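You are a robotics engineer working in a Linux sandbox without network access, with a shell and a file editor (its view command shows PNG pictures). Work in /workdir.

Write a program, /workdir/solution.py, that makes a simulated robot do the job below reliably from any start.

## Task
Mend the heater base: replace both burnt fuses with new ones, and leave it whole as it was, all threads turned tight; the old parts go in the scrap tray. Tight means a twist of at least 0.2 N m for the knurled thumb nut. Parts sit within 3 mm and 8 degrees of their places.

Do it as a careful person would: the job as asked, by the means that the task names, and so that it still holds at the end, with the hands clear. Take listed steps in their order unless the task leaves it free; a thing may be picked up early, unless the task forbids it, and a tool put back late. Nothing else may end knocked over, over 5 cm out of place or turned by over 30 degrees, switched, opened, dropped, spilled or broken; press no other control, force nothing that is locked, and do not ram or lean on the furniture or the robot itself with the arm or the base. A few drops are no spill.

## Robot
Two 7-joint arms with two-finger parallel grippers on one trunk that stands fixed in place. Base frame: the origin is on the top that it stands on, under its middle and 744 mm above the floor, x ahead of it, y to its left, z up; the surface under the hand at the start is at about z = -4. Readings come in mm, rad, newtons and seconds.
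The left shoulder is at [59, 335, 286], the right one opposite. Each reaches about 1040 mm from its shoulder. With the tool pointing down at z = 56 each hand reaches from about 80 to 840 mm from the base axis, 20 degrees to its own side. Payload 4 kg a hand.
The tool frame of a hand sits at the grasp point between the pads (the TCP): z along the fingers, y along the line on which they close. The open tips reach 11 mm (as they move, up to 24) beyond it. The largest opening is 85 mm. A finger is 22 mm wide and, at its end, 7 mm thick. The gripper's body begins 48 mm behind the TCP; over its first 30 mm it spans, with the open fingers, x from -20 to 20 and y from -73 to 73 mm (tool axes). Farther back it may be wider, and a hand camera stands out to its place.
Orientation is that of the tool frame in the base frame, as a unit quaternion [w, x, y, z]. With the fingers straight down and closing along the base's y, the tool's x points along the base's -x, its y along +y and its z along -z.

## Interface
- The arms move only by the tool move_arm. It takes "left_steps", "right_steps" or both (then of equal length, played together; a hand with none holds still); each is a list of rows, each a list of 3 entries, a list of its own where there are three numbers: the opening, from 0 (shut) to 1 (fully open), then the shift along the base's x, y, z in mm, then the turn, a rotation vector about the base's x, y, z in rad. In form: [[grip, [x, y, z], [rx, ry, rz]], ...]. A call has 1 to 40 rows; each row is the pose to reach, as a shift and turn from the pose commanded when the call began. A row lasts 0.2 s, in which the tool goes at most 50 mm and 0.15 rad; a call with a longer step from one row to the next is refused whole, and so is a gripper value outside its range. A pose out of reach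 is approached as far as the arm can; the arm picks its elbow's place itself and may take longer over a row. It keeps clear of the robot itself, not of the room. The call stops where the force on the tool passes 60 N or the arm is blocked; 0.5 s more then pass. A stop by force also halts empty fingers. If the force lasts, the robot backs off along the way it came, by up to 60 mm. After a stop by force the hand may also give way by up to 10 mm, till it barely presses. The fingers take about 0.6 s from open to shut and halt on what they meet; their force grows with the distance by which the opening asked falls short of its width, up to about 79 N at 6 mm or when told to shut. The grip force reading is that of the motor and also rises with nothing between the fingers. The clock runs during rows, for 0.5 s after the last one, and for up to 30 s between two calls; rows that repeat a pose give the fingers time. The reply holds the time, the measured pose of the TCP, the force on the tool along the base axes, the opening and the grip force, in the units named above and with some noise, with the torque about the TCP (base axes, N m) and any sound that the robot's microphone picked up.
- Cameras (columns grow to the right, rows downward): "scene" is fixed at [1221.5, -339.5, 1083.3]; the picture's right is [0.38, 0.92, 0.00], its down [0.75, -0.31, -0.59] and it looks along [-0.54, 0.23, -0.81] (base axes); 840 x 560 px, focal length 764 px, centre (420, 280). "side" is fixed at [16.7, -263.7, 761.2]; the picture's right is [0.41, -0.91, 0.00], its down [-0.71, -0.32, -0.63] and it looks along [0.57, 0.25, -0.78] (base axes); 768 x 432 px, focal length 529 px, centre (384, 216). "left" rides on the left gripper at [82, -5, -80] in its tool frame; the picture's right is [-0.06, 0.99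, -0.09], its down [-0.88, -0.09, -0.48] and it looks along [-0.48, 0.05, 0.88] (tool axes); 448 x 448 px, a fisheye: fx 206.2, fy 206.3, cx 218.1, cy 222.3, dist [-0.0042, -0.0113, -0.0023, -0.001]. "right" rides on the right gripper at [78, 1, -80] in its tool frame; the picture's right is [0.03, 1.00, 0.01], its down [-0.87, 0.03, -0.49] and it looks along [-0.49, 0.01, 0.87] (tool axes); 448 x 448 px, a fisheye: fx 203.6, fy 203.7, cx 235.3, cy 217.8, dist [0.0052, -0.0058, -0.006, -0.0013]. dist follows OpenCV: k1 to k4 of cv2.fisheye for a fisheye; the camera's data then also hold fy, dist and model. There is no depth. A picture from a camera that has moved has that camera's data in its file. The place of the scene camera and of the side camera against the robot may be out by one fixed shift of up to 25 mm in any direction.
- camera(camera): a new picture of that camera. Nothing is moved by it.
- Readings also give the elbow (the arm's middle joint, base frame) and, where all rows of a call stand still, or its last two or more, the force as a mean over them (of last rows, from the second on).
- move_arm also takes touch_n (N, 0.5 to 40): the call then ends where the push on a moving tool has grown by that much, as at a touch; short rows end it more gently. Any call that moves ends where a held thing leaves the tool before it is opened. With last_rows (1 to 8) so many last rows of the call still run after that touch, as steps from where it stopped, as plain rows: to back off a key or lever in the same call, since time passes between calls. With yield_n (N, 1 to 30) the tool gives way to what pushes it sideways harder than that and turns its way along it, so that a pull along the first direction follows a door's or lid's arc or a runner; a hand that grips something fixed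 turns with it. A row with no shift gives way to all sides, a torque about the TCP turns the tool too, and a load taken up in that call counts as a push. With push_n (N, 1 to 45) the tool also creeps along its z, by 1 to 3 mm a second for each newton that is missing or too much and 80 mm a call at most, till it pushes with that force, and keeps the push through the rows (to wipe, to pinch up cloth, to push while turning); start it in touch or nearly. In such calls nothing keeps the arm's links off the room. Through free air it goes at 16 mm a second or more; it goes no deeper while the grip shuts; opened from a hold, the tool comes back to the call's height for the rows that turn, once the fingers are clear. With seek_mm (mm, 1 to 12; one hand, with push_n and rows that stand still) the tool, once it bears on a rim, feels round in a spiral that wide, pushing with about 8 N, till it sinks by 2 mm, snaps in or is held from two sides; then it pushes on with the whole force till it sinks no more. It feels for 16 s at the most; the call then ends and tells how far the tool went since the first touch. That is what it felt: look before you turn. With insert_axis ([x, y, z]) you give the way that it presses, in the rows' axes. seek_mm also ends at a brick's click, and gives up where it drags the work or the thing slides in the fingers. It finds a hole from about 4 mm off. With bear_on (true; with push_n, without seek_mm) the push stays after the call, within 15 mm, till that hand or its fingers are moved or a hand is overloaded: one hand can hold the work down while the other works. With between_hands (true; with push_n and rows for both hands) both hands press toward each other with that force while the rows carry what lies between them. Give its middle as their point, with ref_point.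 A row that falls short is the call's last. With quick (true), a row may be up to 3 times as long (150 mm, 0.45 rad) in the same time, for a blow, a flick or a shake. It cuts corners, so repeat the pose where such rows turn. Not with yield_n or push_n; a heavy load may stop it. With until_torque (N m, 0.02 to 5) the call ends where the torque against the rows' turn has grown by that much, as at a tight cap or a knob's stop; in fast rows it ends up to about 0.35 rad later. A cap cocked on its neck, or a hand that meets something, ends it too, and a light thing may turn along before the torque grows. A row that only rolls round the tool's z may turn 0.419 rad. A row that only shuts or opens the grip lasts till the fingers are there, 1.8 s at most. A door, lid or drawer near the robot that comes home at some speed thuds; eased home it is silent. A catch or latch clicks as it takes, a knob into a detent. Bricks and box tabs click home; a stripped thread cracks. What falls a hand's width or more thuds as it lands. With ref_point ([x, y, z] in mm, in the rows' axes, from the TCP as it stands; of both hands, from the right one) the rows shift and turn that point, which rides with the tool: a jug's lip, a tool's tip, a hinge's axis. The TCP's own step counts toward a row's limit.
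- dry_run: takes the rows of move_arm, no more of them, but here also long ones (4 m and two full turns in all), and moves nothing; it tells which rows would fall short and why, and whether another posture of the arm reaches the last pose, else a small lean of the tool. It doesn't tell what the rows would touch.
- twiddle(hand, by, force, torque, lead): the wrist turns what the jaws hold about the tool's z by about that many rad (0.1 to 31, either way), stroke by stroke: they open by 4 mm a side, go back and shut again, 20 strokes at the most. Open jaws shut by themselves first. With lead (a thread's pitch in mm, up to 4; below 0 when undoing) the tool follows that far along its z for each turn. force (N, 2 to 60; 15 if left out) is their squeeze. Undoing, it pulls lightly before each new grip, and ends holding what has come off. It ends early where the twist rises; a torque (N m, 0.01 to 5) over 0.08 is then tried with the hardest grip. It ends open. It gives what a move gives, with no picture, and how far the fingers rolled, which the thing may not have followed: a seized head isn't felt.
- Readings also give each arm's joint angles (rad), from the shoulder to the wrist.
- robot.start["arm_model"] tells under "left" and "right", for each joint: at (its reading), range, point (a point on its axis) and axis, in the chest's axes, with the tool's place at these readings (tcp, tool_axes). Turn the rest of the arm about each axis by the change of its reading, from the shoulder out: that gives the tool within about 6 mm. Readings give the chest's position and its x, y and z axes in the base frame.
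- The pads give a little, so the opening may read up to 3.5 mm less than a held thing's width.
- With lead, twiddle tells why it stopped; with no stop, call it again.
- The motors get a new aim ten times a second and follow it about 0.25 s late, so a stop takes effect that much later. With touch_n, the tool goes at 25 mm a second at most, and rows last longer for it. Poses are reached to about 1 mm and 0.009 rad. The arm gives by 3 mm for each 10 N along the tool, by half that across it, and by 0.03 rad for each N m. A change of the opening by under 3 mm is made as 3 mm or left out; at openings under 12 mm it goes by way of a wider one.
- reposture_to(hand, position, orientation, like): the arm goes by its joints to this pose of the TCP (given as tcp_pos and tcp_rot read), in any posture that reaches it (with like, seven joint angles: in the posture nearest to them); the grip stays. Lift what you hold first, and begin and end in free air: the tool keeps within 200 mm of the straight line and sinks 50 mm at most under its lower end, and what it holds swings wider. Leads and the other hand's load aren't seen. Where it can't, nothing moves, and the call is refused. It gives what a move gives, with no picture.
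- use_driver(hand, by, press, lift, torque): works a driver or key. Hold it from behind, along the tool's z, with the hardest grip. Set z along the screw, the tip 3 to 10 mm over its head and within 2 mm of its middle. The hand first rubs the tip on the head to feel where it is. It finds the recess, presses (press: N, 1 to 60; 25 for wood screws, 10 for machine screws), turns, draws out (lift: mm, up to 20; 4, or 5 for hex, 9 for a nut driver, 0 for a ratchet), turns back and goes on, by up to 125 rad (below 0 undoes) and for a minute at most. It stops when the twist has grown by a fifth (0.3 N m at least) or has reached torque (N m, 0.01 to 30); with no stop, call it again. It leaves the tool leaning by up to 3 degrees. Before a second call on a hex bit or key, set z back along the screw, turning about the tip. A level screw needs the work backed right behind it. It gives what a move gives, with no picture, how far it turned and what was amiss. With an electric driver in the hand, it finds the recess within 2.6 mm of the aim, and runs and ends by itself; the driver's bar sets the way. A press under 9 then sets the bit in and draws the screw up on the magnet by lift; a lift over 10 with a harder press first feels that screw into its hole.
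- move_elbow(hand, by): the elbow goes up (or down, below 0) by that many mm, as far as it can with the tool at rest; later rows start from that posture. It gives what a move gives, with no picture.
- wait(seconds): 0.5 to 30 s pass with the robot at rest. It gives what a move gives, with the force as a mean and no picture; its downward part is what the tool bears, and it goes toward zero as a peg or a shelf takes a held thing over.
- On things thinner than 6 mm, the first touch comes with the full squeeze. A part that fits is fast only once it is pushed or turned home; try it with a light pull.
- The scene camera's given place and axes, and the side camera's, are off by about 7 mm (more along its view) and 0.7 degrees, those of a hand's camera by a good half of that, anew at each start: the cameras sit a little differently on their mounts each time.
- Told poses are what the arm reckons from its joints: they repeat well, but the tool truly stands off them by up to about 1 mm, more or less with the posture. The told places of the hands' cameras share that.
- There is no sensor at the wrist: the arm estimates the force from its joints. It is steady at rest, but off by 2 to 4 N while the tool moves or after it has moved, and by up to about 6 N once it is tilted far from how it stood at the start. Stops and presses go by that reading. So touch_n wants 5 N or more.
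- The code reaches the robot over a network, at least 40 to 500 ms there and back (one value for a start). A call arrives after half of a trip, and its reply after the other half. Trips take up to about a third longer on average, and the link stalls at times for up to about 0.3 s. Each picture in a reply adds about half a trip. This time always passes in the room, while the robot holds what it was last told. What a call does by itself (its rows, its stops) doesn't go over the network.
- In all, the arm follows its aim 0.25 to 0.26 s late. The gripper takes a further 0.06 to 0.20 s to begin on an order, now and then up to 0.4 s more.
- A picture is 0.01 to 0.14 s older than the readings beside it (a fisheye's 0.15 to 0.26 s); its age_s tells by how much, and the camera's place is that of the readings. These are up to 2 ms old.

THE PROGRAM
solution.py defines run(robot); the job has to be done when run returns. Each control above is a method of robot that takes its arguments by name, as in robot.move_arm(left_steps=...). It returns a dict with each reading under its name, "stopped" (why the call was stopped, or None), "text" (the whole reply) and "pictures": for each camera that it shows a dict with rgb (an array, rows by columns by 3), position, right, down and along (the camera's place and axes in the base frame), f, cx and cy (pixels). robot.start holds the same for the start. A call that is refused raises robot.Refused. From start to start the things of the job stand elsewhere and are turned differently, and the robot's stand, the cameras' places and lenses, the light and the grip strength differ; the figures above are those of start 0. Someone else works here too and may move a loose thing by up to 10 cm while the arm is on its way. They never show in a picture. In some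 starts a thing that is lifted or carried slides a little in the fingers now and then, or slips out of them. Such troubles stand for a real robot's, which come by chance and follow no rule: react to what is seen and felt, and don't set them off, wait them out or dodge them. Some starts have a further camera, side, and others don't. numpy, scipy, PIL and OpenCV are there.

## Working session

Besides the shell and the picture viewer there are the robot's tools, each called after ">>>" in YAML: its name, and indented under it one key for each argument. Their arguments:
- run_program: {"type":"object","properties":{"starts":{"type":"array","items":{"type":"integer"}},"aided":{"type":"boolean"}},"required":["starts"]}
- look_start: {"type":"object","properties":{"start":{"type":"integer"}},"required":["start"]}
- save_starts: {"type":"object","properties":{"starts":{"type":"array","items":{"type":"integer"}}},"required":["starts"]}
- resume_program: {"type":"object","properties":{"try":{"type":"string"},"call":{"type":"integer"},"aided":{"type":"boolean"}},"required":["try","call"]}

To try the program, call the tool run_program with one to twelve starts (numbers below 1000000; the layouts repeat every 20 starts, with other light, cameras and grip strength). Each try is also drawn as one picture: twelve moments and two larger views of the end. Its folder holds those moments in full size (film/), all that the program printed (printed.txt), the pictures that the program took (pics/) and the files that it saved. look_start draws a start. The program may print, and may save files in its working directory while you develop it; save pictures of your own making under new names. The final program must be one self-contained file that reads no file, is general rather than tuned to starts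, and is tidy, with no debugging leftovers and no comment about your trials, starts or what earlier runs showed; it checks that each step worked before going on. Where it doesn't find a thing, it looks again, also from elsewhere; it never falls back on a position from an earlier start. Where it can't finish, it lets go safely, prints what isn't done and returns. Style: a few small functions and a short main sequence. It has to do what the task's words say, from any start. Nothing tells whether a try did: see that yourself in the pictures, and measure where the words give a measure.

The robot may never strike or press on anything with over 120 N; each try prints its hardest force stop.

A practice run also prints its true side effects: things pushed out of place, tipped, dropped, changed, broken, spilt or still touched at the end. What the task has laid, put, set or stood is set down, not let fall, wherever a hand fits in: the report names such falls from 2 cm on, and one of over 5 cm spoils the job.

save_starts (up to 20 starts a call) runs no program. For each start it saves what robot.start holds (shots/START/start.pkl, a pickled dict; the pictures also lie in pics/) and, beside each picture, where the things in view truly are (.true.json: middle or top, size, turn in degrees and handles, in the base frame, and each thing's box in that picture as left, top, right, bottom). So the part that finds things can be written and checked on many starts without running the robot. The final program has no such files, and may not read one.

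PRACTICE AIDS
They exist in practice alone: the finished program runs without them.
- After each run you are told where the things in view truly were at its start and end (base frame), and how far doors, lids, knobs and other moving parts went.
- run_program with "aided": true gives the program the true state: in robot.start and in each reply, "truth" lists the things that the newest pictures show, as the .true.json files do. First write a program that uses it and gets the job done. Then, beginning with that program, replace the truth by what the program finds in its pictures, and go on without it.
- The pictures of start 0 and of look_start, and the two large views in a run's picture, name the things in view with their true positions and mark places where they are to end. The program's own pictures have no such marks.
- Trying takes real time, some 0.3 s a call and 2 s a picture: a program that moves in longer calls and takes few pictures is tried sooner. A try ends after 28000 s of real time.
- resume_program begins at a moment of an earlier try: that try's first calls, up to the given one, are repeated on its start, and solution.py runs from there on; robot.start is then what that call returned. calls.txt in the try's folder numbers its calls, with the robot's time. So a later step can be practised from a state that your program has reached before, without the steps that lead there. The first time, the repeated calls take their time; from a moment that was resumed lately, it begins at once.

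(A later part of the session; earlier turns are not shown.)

View /workdir/tmp/a.png

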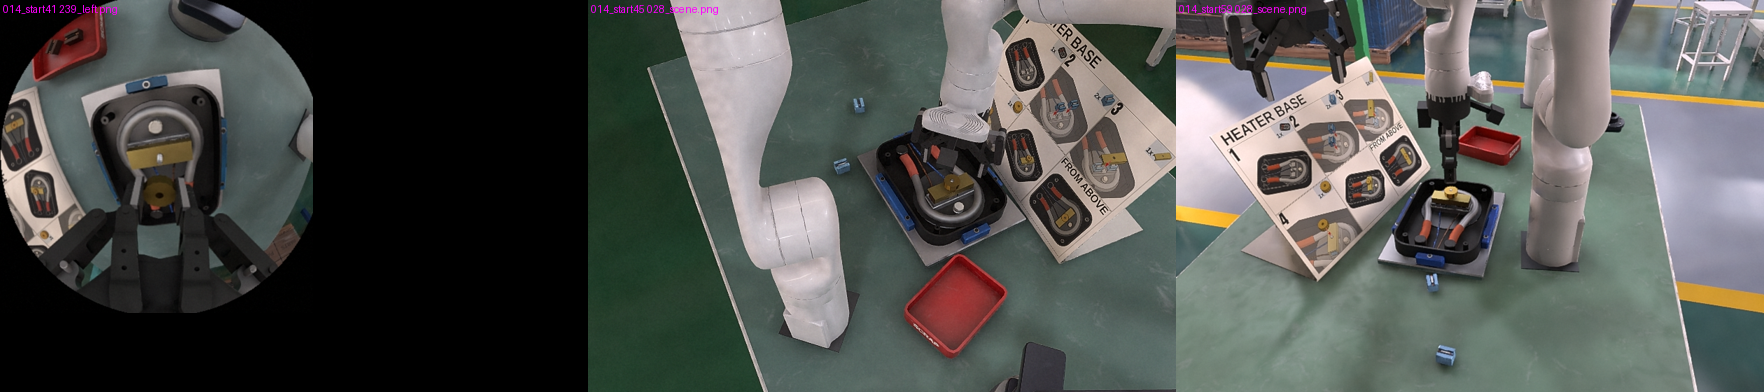

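```bash
cd /workdir && wc -l p1_vision.py p2_motion.py p3_job.py dbg.py
```

```text
  335 p1_vision.py
  257 p2_motion.py
  415 p3_job.py
   39 dbg.py
 1046 total
```

```bash
cd /workdir && cat p1_vision.py
```

```text
"""Replace both burnt fuses of the heater base and close it up again.

Lengths are in mm and angles in rad. The sizes of the heater's parts are nominal; the scale that
applies is measured. The heater's own frame has its origin on the bench under the stud, x towards
the bend of the tube and y along the clamp bar.
"""
from dataclasses import dataclass, replace
from itertools import chain

import cv2
import numpy as np
from scipy import ndimage
from scipy.optimize import minimize
from scipy.spatial import ConvexHull
from scipy.spatial.transform import Rotation

UP = np.array([0.0, 0.0, 1.0])
HANDS = ("left", "right")


class Trouble(Exception):
    """A step that did not work."""


# ---------------------------------------------------------------- geometry

def turn(vector):
    return Rotation.from_rotvec(vector).as_matrix()


def wrapped(angle, period=2 * np.pi):
    return (angle + period / 2) % period - period / 2


def grid(xs, ys, zs):
    return np.stack(np.meshgrid(xs, ys, zs, indexing="ij"), -1).reshape(-1, 3).astype(float)


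def field(cell):
    """Rows and columns of points on the bench, over all that the arms reach."""
    xs, ys = np.arange(-200, 1100, cell), np.arange(-900, 900, cell)
    return grid(xs, ys, 0).reshape(len(xs), len(ys), 3)


def circle(radius, z, count=24):
    angles = np.arange(count) * 2 * np.pi / count
    return np.c_[radius * np.cos(angles), radius * np.sin(angles), np.full(count, z)]


@dataclass
class Place:
    """Where an upright thing stands: the middle of its foot, its turn and its scale."""
    foot: np.ndarray
    yaw: float = 0.0
    scale: float = 1.0

    def points(self, local):
        return self.scale * np.asarray(local, float) @ turn(self.yaw * UP).T + self.foot

    def local(self, points):
        return (points - self.foot) @ turn(self.yaw * UP) / self.scale

    def at(self, local):
        return replace(self, foot=self.points(local))

    def distance(self, other):
        return np.linalg.norm((other.foot - self.foot)[:2])


# ---------------------------------------------------------------- pictures

def ramp(values, low, high):
    return np.clip((values - low) / (high - low), 0, 1)


class View:
    """A picture with its camera. Colours are reckoned against that of the bench top."""

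    def __init__(self, name, picture, mount=np.zeros(6)):
        self.on_hand = name in HANDS
        self.mount = mount
        self.colours = {}
        self.position = np.array(picture["position"], float)
        self.axes = np.array([picture[key] for key in ("right", "down", "along")], float)
        self.focal = np.array([picture["f"], picture.get("fy", picture["f"])])
        self.centre = np.array([picture["cx"], picture["cy"]])
        self.fisheye = np.r_[1, picture["dist"]] if picture.get("model") == "fisheye" else None
        self.rgb = cv2.GaussianBlur(np.float32(picture["rgb"]), (0, 0), 0.7)
        logs = np.log(self.rgb + 8)
        tones = np.dstack([logs[..., 0] - logs[..., 1], logs[..., 2] - logs[..., 1], logs[..., 1]])
        self.low_rows = self.on_hand & (np.arange(len(logs))[:, None] > picture["cy"] + 20)
        self.red, self.blue, self.light = np.moveaxis(tones - self.bench_tone(tones), 2, 0).copy()

    def bench_tone(self, tones):
        reach = min(450, 1.2 * self.position[2])
        steps = np.linspace(-reach, reach, 70)
        spots = grid(steps, steps, 0) + ([*self.position[:2], 0] if self.on_hand else [400, 0, 0])
        seen = np.stack([self.sample(tones[..., k], spots) for k in range(3)], 1)
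        green = seen[(seen[:, 0] < -0.08) & (seen[:, 0] > -0.55) & (seen[:, 1] < 0.16) & (seen[:, 2] > 4)]
        return np.float32(np.median(green, 0) if len(green) > 20 else [-0.23, -0.1, 4.8])

    def project(self, points, mount=None):
        """Pixels of points; those outside the field of view get a pixel off the picture."""
        mount = self.mount if mount is None else mount
        rays = ((points - self.position) @ self.axes.T + mount[:3]) @ turn(mount[3:]).T
        across = np.hypot(rays[..., 0], rays[..., 1]) + 1e-9
        angle = np.arctan2(across, rays[..., 2])
        bent = np.tan(angle) if self.fisheye is None else angle * np.polyval(self.fisheye[::-1], angle ** 2)
        pixels = self.centre + self.focal * rays[..., :2] * (bent / across)[..., None]
        return np.where((angle < 1.05)[..., None], pixels, -99.0)

    def sample(self, image, points):
        pixels = self.project(points)
        return ndimage.map_coordinates(image, [pixels[..., 1], pixels[..., 0]], order=1)

    def colour(self, name):
        """How much each pixel looks like the named stuff, from 0 to 1."""
        red, blue, light = self.red, self.blue, self.light
        recipes = {
            "bench": lambda: ramp(np.hypot(red, blue), 0.16, 0.1) * ramp(abs(light), 0.9, 0.7),
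            "paper": lambda: ramp(red, 0.08, 0.16) * ramp(light, -0.1, 0.2),
            "no paper": lambda: 1 - self.colour("paper"),
            "print": lambda: cv2.dilate(self.colour("black"), np.ones((9, 9))) * self.colour("room"),
            "room": lambda: 1 - cv2.dilate(np.float32(self.low_rows & (red > 0) & (light < -0.6)), np.ones((5, 5))),
            "no bench": lambda: ramp(red, 0.06, 0.14),
            "black": lambda: ramp(red, 0.05, 0.15) * ramp(light, -0.2, -0.6),
            "white": lambda: ramp(light, -0.1, 0.25) * ramp(red - blue, 0.6, 0.45),
            "hose": lambda: ramp(red, 0.5, 0.7),
            "tray": lambda: ramp(red, 0.6, 0.9),
            "no tray": lambda: ramp(red, 0.9, 0.6),
            "brass": lambda: ramp(red - blue, 0.3, 0.55) * ramp(red, 0.8, 0.65) * ramp(light, -1.2, -0.8),
            "burnt": lambda: self.colour("black") * self.colour("no tray"),
            "blue": lambda: ramp(blue - np.maximum(red, 0), 0.06, 0.2),
        }
        if name not in self.colours:
            self.colours[name] = recipes[name]()
        return self.colours[name]


# ---------------------------------------------------------------- the large things

LEAFLET_HALF, LEAFLET_HEIGHT, LEAFLET_DEPTH, LEAFLET_LEAN = 210, 265, 192, 0.466


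def on_leaflet(xs, z):
    return grid(xs, LEAFLET_LEAN * z, z)


# A pattern lists (stuff, level sets of points that show it, least credit).
ACROSS_LEAFLET = np.linspace(-195, 195, 14)
LEAFLET = [
    ("no bench", [on_leaflet(ACROSS_LEAFLET, z) for z in (12, 90, 170, 250)], 0.0),
    ("paper", [on_leaflet(ACROSS_LEAFLET, z) for z in (12, 90, 170, 250)], 0.1),
    ("no paper", [on_leaflet([-235, 235], z) for z in (30, 120, 210)] + [on_leaflet([-150, 0, 150], 295)], 0.0),
    ("bench", [grid(ACROSS_LEAFLET, -18, 0)], 0.1),
    ("print", [on_leaflet([-155, -115], 168), on_leaflet([-20, 20, 100, 170], 58)], 0.15),
]
HEATER = [
    ("hose", [np.r_[grid([-106, -94], [-27, 27], 25), grid([-82, -70], [-31, 31], 25)]], 0.05),
    ("brass", [grid([-7, 7], np.linspace(-31, 31, 6), 48)], 0.2),
    ("black", [np.r_[grid(np.linspace(-115, 45, 7), [-74, 74], 35), grid([-139, 69], [-45, 0, 45], 35)]], 0.05),
    ("blue", [np.r_[grid([-60, -35, -10], [-88, 88], 20), grid([-153, 83], [-14, 14], 20)]], 0.5),
]
TRAY = [
    ("tray", [grid(np.linspace(-46, 46, 5), np.linspace(-60, 60, 6), 25)], 0.0),
    ("no tray", [np.r_[grid([-66, 66], np.linspace(-60, 60, 5), 25), grid([-40, 0, 40], [-82, 82], 25)]], 0.0),
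]
CELL = 8
FIELD = field(CELL)


def pattern_map(view, pattern, yaws):
    """How well the pattern fits the view, for each turn and each cell of the field."""
    scores = np.ones((len(yaws), *FIELD.shape[:2]), np.float32)
    rows, columns = FIELD.shape[:2]
    for stuff, levels, credit in pattern:
        image, total = view.colour(stuff), np.zeros_like(scores)
        for points in levels:
            flat = np.pad(cv2.blur(view.sample(image, FIELD + points[0, 2] * UP), (2, 2)), 40)
            for k, yaw in enumerate(yaws):
                for i, j, _ in np.rint(points @ turn(yaw * UP).T / CELL).astype(int) + 40:
                    total[k] += flat[i:i + rows, j:j + columns]
        scores *= (credit + total / sum(map(len, levels))) / (1 + credit)
    return scores


def refine(views, pattern, place):
    """The place near the given one at which the pattern fits best, and how well it fits there."""
    clear = [view.colour("room") for view in views]
    images = [[cv2.GaussianBlur(view.colour(stuff), (0, 0), 2) * seen for view, seen in zip(views, clear)]
              for stuff, _, _ in pattern]

    def moved(change):
        scale = np.clip(place.scale + change[3] / 200, 0.88, 1.14)
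        return Place(place.foot + [*change[:2], 0], place.yaw + change[2] / 100, scale)

    def total(layers, points):
        return sum(view.sample(layer, points).sum() for view, layer in zip(views, layers))

    def misfit(change):
        fit = -1.0
        for layers, (_, levels, credit) in zip(images, pattern):
            points = moved(change).points(np.vstack(levels))
            fit *= (credit + total(layers, points) / (total(clear, points) + 0.1 * len(points))) / (1 + credit)
        return fit

    best = minimize(misfit, np.zeros(4), method="Nelder-Mead",
                    options={"initial_simplex": 10 * np.eye(5, 4) - 2, "xatol": 0.3, "fatol": 1e-3})
    return moved(best.x), -best.fun


def search(views, pattern, facing=None):
    """The best place for a pattern and its score. Hand cameras have the last word: they are placed better."""
    yaws = np.radians(np.arange(0, 360, 6))
    maps = [pattern_map(view, pattern, yaws) for view in views]
    total = sum(scores if view.on_hand else 0.2 * scores + 0.8 * ndimage.maximum_filter(scores, (1, 7, 7))
                for view, scores in zip(views, maps))
    if facing is not None:
        ahead = facing - FIELD
        total *= np.sin(yaws[:, None, None] - np.arctan2(ahead[..., 1], ahead[..., 0])) > 0.5
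    best = np.unravel_index(total.argmax(), total.shape)
    near = [view for view, scores in zip(views, maps) if view.on_hand and scores[best] > 0.1]
    return refine(near or views, pattern, Place(FIELD[best[1:]], yaws[best[0]]))[0], total[best]


# ---------------------------------------------------------------- fitting outlines

def trace(view, corners, stuff, reach, mount):
    """Seek the edge of the stuff within reach (pixels) of a convex solid's outline.

    Gives the outline points that have one (as weights on the corners), their outward normals,
    the edge's pixels, and how many points were tried.
    """
    rays = corners - view.position
    ring = ConvexHull(rays[:, :2] / rays[:, 2:]).vertices
    ring = np.r_[ring, ring[0]]
    run_up = np.r_[0, np.linalg.norm(np.diff(corners[ring], axis=0), axis=1).cumsum()]
    stations = np.linspace(0, run_up[-1], int(5 * run_up[-1] ** 0.5), endpoint=False) + 0.7
    weights, ahead = (np.stack([np.interp(stations + lead, run_up, ring == k) for k in range(len(corners))], 1)
                      for lead in (0, 0.05))
    pixels = view.project(weights @ corners, mount)
    normals = (view.project(ahead @ corners, mount) - pixels) @ [[0, 1], [-1, 0]]
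    normals /= np.linalg.norm(normals, axis=1, keepdims=True) + 1e-9
    offsets = np.arange(-reach - 3, reach + 3.1, 0.5)
    spots = np.moveaxis(pixels[:, None] + offsets[:, None] * normals[:, None], 2, 0)[::-1]
    colours = np.stack([ndimage.map_coordinates(view.rgb[..., k], spots, order=1) for k in range(3)], 2)
    slope = np.linalg.norm(ndimage.gaussian_filter1d(colours ** 1.5, 1.2, axis=1, order=1), axis=2)
    likeness = ndimage.map_coordinates(view.colour(stuff), spots, order=1, cval=np.nan)
    drop = np.nan_to_num(likeness[:, :-12] - likeness[:, 12:])
    rows, best = np.arange(len(pixels)), (slope[:, 6:-6] * (drop > 0.4)).argmax(1)
    before, peak, after = (slope[rows, best + k] for k in (5, 6, 7))
    found = (drop[rows, best] > 0.4) & (peak > before) & (peak >= after)
    offset = offsets[best + 6] + 0.25 * (before - after) / np.minimum(before + after - 2 * peak, -1e-6)
    return weights[found], normals[found], (pixels + offset[:, None] * normals)[found], len(pixels)


def fit_outlines(views, model, spread, reaches):
    """Fit the values of a model, which gives (corners, stuff) of solids and the camera's mount, to views.

    The values start from zero and are expected within spread. Gives them, and for each solid the
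    share of its outline that then lies on an edge.
    """
    def gaps(values):
        solids, mount = model(values)
        return [np.concatenate([((view.project(weights @ corners, mount) - pixels) * normals).sum(1)
                                for view, (weights, normals, pixels, _) in zip(views, row)])
                for (corners, _), row in zip(solids, traces)]

    values = np.zeros(len(spread))
    for reach in reaches:
        solids, mount = model(values)
        traces = [[trace(view, corners, stuff, reach, mount) for view in views] for corners, stuff in solids]
        gap, step = np.concatenate(gaps(values)), np.zeros(len(values))
        slopes = np.stack([(np.concatenate(gaps(values + nudge / 100)) - gap) * 100 for nudge in np.diag(spread)], 1)
        for _ in range(20):
            trusted = slopes.T / (1 + ((gap + slopes @ step) * 5 / reach) ** 2)
            step = np.linalg.solve(trusted @ slopes + np.eye(len(step)), -trusted @ gap - values / spread)
        values = values + step * spread
    return values, [(abs(gap) < 1).sum() / sum(t[3] for t in row) for gap, row in zip(gaps(values), traces)]


ROUND = circle(35.5, 40, 32) @ turn(np.pi / 32 * UP)
RIM = ROUND + np.sign(ROUND) * [74.5, 44.6, 0] - [35.2, 0, 0]
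HOSE = np.vstack([circle(7.6, 0, 16)[:, [2, 0, 1]] @ turn(-bend * UP) + centre
                  for bend, centre in ((0, [-112, 27.7, 25.6]), (0, [-82, 28.8, 27]), (0.2, [-61.6, 32.5, 28.3]))])
HEATER_BODY = [(RIM, "black"), (circle(7.8, 30.2) + [29.3, 0, 0], "white"),
               *((piece * [1, side, 1], "hose") for piece in (HOSE[:32], HOSE[16:]) for side in (-1, 1))]
BAR_PLATE = grid([-12.2, 12.2], [-37.6, 37.6], [50, 53])


def calibrate(views, heater):
    """The closed heater's place and scale, and the error in the camera's mount, from views all round it."""
    def moved(values):
        return Place(heater.foot + [*values[:2], 0], heater.yaw + values[2], heater.scale + values[3])

    def model(values):
        bar = Place(np.r_[values[10:12], 0], values[12]).points(BAR_PLATE)
        return [(moved(values).points(points), stuff) for points, stuff in HEATER_BODY + [(bar, "brass")]], values[4:10]

    spread = np.array([8, 8, 0.04, 0.05, 5, 5, 8, 0.008, 0.008, 0.008, 1, 1, 0.03])
    values, shares = fit_outlines(views, model, spread, [14, 10, 8, 5, 3, 3])
    if np.mean(shares) < 0.4:
        raise Trouble("the heater is not seen clearly")
    return moved(values), values[4:10]


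def align(view, solids, place, reaches):
    """The place near the given one at which the solids fit the view, and the share of their outlines that fits."""
    def moved(values):
        return Place(place.foot + [*values[:2], 0], place.yaw + values[2], place.scale)

    def model(values):
        return [(moved(values).points(points), stuff) for points, stuff in solids], view.mount

    values, shares = fit_outlines([view], model, np.array([5, 5, 0.3]), reaches)
    return moved(values), np.mean(shares)


def patches(view, stuff, height, distance):
    """Patches of the stuff as they would lie at that height: (place, area, share of bench round it).

    What lies on or behind a large thing, whose distance from points is given, is left out.
    """
    spots = field(2.5) + height * UP
    found = view.sample(view.colour(stuff), spots) > 0.45
    rays = (view.position - spots[found]) / (view.position[2] - height)
    found[found] = distance(spots[found] + np.geomspace(4, 250, 16)[:, None, None] * rays - 4 * rays).min(0) > 2
    labels, _ = ndimage.label(ndimage.binary_closing(found, iterations=2))
    for label, window in enumerate(ndimage.find_objects(labels), 1):
        points = spots[window][labels[window] == label]
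        if len(points) > 20:
            centre, across = points.mean(0), np.linalg.eigh(np.cov(points[:, :2].T))[1][:, 0]
            ring = centre + circle(np.linalg.norm(points - centre, axis=1).max() + 8, 0)
            yield (Place(centre, np.arctan2(across[1], across[0])), len(points) * 2.5 ** 2,
                   view.sample(view.colour("bench"), ring).mean())
```

```bash
cd /workdir && cat p2_motion.py
```

```text
# ---------------------------------------------------------------- the arms

FULL_OPENING = 85.0
FINGER_TIP = 23.8
CLEAR_HEIGHT = 350.0
TOUCH = 7.0
JOINT_LOW = np.array([-2.8, -2.0, -2.8, 0.3, -2.8, -1.95, -2.75])
JOINT_HIGH = np.array([2.8, 2.0, 2.8, 2.45, 2.8, 1.95, 2.75])
# Balls round the half-shut hand, its cameras and the wrist: x, y, z in the tool frame, and radius.
HAND_BALLS = np.array(
    [[x, y, z, 4] for x in (-8, 8) for y in (-22, 22) for z in (20, 2)]
    + [[0, y * k, z, r] for k in (-1, 1) for y, z, r in ((30, -25, 18), (45, -62, 26))]
    + [[0, 0, -100, 50], [84, 0, -86, 28], [-50, 0, -110, 28], [55, -25, -150, 34], [55, 25, -150, 34],
       [0, 0, -170, 50], [0, 0, -240, 55]], float)


def downward(yaw, pitch=0.0, roll=0.0):
    """Tool axes (columns) with the fingers down and the camera looking towards yaw."""
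    return turn(yaw * UP) @ np.diag([-1.0, 1, -1]) @ turn([roll, pitch, 0])


def heading(tool):
    return np.arctan2(-tool[0, 1], tool[1, 1])


def box_distance(points, low, high):
    beyond = np.maximum(low - points, points - high)
    return np.linalg.norm(np.maximum(beyond, 0), axis=-1) + np.minimum(beyond.max(-1), 0)


class Room:
    """What is known of the bench, and how near an arm comes to it."""

    def __init__(self, robot):
        self.robot = robot
        self.arms = [Arm(robot, side, self) for side in HANDS]
        self.heater = self.leaflet = self.tray = self.fitter = None
        self.views = []

    def other(self, arm):
        return self.arms[arm is self.arms[0]]

    def fixed_views(self):
        return [View(name, self.robot.camera(camera=name)["pictures"][name])
                for name in self.robot.start["pictures"] if name not in HANDS]

    def distance(self, points):
        """From points to the nearest large thing, less a margin for how well its place is known."""
        x, y, z = np.moveaxis(points, -1, 0)
        board, in_heater, in_tray = (thing.local(points) for thing in (self.leaflet, self.heater, self.tray))
        face = (LEAFLET_LEAN * board[..., 2] - board[..., 1]) / np.hypot(1, LEAFLET_LEAN)
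        stand = box_distance(board, [-LEAFLET_HALF, 0, -99], [LEAFLET_HALF, LEAFLET_DEPTH, LEAFLET_HEIGHT])
        back_rail = np.maximum(LEAFLET_DEPTH + 25 - board[..., 1], 450 - z)
        tray_wall = abs(box_distance(in_tray[..., :2], [-52, -66], [52, 66])) - 8
        return np.min([np.maximum(face, stand) - 15, back_rail, np.maximum(tray_wall, in_tray[..., 2] - 35),
                       box_distance(in_heater, [-161, -96, -99], [91, 96, 26]),
                       box_distance(in_heater, [-146, -81, -99], [76, 81, 42]),
                       box_distance(in_heater, [-35, -45, -99], [35, 45, 74]),
                       np.hypot(x, y) - np.where(z < 160, 70, 45),
                       *(np.maximum(np.hypot(x - arm.shoulder[0], y - arm.shoulder[1]) - 60, z - 340)
                         for arm in self.arms)], 0)

    def clearance(self, arm, joints, other_joints=()):
        """For each posture of the arm, how far it keeps from the large things and the other arm's postures."""
        centres, radii = arm.balls(joints)
        distance = self.distance(centres)
        for posture in other_joints:
            others, other_radii = self.other(arm).balls(posture[None])
            apart = np.linalg.norm(centres[:, :, None] - others[0], axis=-1) - other_radii
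            distance = np.minimum(distance, apart.min(-1) - 15)
        return (distance - radii).min(-1)


class Arm:
    """One arm with its hand and camera."""

    def __init__(self, robot, side, room):
        self.robot, self.side, self.room, self.reply = robot, side, room, robot.start
        self.model = {key: np.array(value, float) for key, value in robot.start["arm_model"][side].items()}
        self.chest = np.array(robot.start["chest position"])
        self.shoulder = self.chest + self.model["point"][1]
        self.opening = FULL_OPENING
        self.mount = np.zeros(6)

    def reading(self, name):
        return np.array(self.reply[f"{self.side}_{name}"], float)

    position = property(lambda self: self.reading("tcp_pos"))
    tool = property(lambda self: Rotation.from_quat(np.roll(self.reading("tcp_rot"), -1)).as_matrix())
    joints = property(lambda self: self.reading("joint angles"))
    width = property(lambda self: float(self.reading("grip_width")))
    holding = property(lambda self: self.width > max(self.opening + 1.2, 5))

    def call(self, control, **arguments):
        try:
            self.reply = getattr(self.robot, control)(**arguments)
        except self.robot.Refused as refusal:
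            raise Trouble(f"{control} was refused: {refusal}") from None
        return self.reply["stopped"] or ""

    def look(self):
        view = View(self.side, self.robot.camera(camera=self.side)["pictures"][self.side], self.mount)
        self.room.views = [view, *self.room.views[:9]]
        return view

    def chain(self, joints):
        """Joint points, joint axes, TCP and tool axes for rows of joint angles."""
        frame, shift = np.tile(np.eye(3), (len(joints), 1, 1)), np.tile(self.chest, (len(joints), 1))
        points, axes = [], []
        for k in range(7):
            points.append(frame @ self.model["point"][k] + shift)
            axes.append(frame @ self.model["axis"][k])
            step = turn(axes[k] * (joints[:, k:k + 1] - self.model["at"][k]))
            frame, shift = step @ frame, points[k] + np.einsum("nij,nj->ni", step, shift - points[k])
        return (np.stack(points, 1), np.stack(axes, 1), frame @ self.model["tcp"] + shift,
                frame @ self.model["tool_axes"].T)

    def balls(self, joints):
        points, _, tcp, tool = self.chain(joints)
        shoulder, elbow, wrist = points[:, 1:2], points[:, 3:4], points[:, 5:6]
        links = [shoulder + (elbow - shoulder) * np.c_[[0.5, 0.67, 0.84]],
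                 elbow + (wrist - elbow) * np.c_[np.linspace(0, 1, 5)]]
        hand = tcp[:, None] + HAND_BALLS[:, :3] @ tool.transpose(0, 2, 1)
        return np.concatenate([hand, *links], 1), np.r_[HAND_BALLS[:, 3], [55] * 8]

    def solve(self, positions, tools, seed=None):
        """Elbow-up joint angles (or with the seed's elbow) for poses, and which poses are in easy reach."""
        positions = np.atleast_2d(positions)
        joints = np.tile([0, 0.7, 0, 1.4, 0, 1.04, 0] if seed is None else seed, (len(positions), 1))
        if seed is None:
            joints[:, 0] = self.bearing(positions) * np.sign(self.model["axis"][0, 2])
        for _ in range(30):
            points, axes, tcp, tool = self.chain(joints)
            error = np.c_[(positions - tcp) / 400, Rotation.from_matrix(tools @ tool.transpose(0, 2, 1)).as_rotvec()]
            slopes = np.concatenate([np.cross(axes, tcp[:, None] - points) / 400, axes], 2)
            slopes[:, 2] = 0
            step = np.linalg.solve(slopes @ slopes.transpose(0, 2, 1) + 1e-3 * np.eye(7), slopes @ error[..., None])
            joints += np.clip(step[..., 0], -0.4, 0.4)
            joints[:, 3] = np.maximum(joints[:, 3], 0.1)
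        joints = wrapped(joints)
        return joints, (abs(error).max(1) < 1e-3) & ((joints > JOINT_LOW) & (joints < JOINT_HIGH)).all(1)

    def bearing(self, positions):
        away = positions - self.shoulder
        return np.arctan2(away[..., 1], away[..., 0])

    def ring(self, bearings, radii, heights):
        """Positions round the shoulder."""
        bearing, radius, height = grid(bearings, radii, heights).T
        return np.c_[self.shoulder[:2] + radius[:, None] * np.c_[np.cos(bearing), np.sin(bearing)], height]

    def easy_tools(self, positions):
        """Downward tool axes at positions with the wrist in the middle of its range."""
        return np.array([downward(bearing + np.pi) for bearing in self.bearing(positions)])

    def route(self, goal):
        """Postures that lead to the goal: straight where that is clear, else by the nearest clear detour."""
        start, other = self.joints, [self.room.other(self).joints]
        spots = self.ring(np.linspace(-1.6, 1.6, 17), [280, 380, 480, 580, 660], [150, 250, CLEAR_HEIGHT])
        detours, reachable = self.solve(spots, self.easy_tools(spots))
        detours[:, 6] = (start[6] + goal[6]) / 2
        detours = detours[reachable & (self.room.clearance(self, detours, other) > 10)]
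        lengths = np.linalg.norm(detours - start, axis=1) + np.linalg.norm(detours - goal, axis=1)
        needed = min(10, self.room.clearance(self, np.array([start, goal]), other).min() - 4)
        for corners in [[start, goal]] + [[start, detour, goal] for detour in detours[np.argsort(lengths)]]:
            path = np.linspace(corners[:-1], corners[1:], 30).reshape(-1, 7)
            if self.room.clearance(self, path, other).min() >= needed:
                return corners
        raise Trouble("no clear way for the arm")

    def travel(self, position, tool):
        """Go through free air to a pose."""
        goals, reachable = self.solve(position, tool)
        if not reachable[0]:
            raise Trouble("a pose is out of reach")
        hops = []
        corners = self.route(goals[0])
        for start, end in zip(corners, corners[1:]):
            length = np.linalg.norm(np.diff(self.chain(np.array([start, end]))[2], axis=0))
            hops.extend(np.linspace(start, end, int(length / 180) + 2)[1:])
        _, _, tcps, tools = self.chain(np.array(hops))
        tcps[-1], tools[-1] = position, tool
        for hop in zip(tcps, tools, hops):
            self.reposture(*hop)

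    def follow(self, positions, tools, **options):
        """Move through poses. With touch_n, tell whether a touch ended the move."""
        for first in range(0, len(positions), 20):
            poses = list(zip(positions, tools))[first:first + 20]
            rows = [[self.opening / FULL_OPENING, (position - self.position).tolist(),
                     Rotation.from_matrix(tool @ self.tool.T).as_rotvec().tolist()] for position, tool in poses]
            stopped = self.call("move_arm", **{f"{self.side}_steps": rows}, **options)
            if "touch_n" in options and "as was asked" in stopped:
                return True
            if stopped or np.linalg.norm(self.position - poses[-1][0]) > 6:
                raise Trouble(stopped or "the arm fell short of a pose")
        return False

    def shift(self, position, tool=None, step=25.0, **options):
        """Go in a straight line."""
        swing = Rotation.from_matrix((self.tool if tool is None else tool) @ self.tool.T)
        count = int(max(np.linalg.norm(position - self.position) / step, swing.magnitude() / 0.13)) + 1
        share = np.arange(1, count + 1)[:, None] / count
        return self.follow(self.position + share * (position - self.position),
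                           turn(share * swing.as_rotvec()) @ self.tool, **options)

    def stay(self, rows=1, **options):
        row = [self.opening / FULL_OPENING, [0, 0, 0], [0, 0, 0]]
        return self.call("move_arm", **{f"{self.side}_steps": [row] * rows}, **options)

    def grip(self, opening):
        if abs(opening - self.opening) > 0.5:
            self.opening = float(opening)
            self.stay(2)

    def reposture(self, position, tool, joints):
        self.call("reposture_to", hand=self.side, position=position.tolist(), like=joints.tolist(),
                  orientation=np.roll(Rotation.from_matrix(tool).as_quat(), 1).tolist())

    def straighten(self):
        """Bring the elbow up and the hand above everything on the bench."""
        position, tool, joints = self.position, self.tool, self.joints
        rise = max(CLEAR_HEIGHT - position[2], 0) * UP
        seed = joints.copy()
        for share in (1 / 3, 2 / 3, 1):
            seed[2] = (1 - share) * joints[2]
            seed = self.solve(position + share * rise, tool, seed)[0][0]
            goal = np.r_[seed[:6], (1 - 0.25 * share) * joints[6]]
            self.reposture(position + share * rise, downward(heading(self.chain(goal[None])[3][0])), goal)

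    def give_way(self, postures):
        """Fold the arm up and swing it outwards if the other arm's postures come near it."""
        spots = self.ring(np.sign(self.shoulder[1]) * np.linspace(1.1, -1.1, 23), [260, 400], CLEAR_HEIGHT)
        offset = heading(self.tool) - self.bearing(self.position)
        offset = np.pi + np.clip(wrapped(offset - np.pi), -2, 2)
        tools = np.array([downward(bearing + offset) for bearing in self.bearing(spots)])
        now, *parked = self.room.clearance(self, np.vstack([self.joints, self.solve(spots, tools)[0]]), postures)
        best = np.argmax(np.minimum(parked, 40))
        if now < min(parked[best], 40) - 10:
            self.travel(spots[best], tools[best])

    def approach(self, position, tool):
        """Travel to a pose once the other arm has made room."""
        self.room.other(self).give_way(np.linspace(self.joints, self.solve(position, tool)[0][0], 8))
        self.travel(position, tool)

    def lower(self, position, tool, lead_in, beyond=0.0):
        """Go down to a pose in stages, each of which corrects the last; tell whether a touch ended that."""
        return any(self.shift(position + height * UP, tool, step, touch_n=TOUCH)
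                   for height, step in ((lead_in + 14, 5), (lead_in + 4, 5), (-beyond, 2.5)))

    def rise(self, slowly, height):
        """Go straight up, slowly at first."""
        heights = np.r_[np.arange(5, slowly, 5), np.linspace(slowly, height, int(abs(height - slowly) / 25) + 2)]
        self.follow(self.position + heights[:, None] * UP, [self.tool] * len(heights))
```

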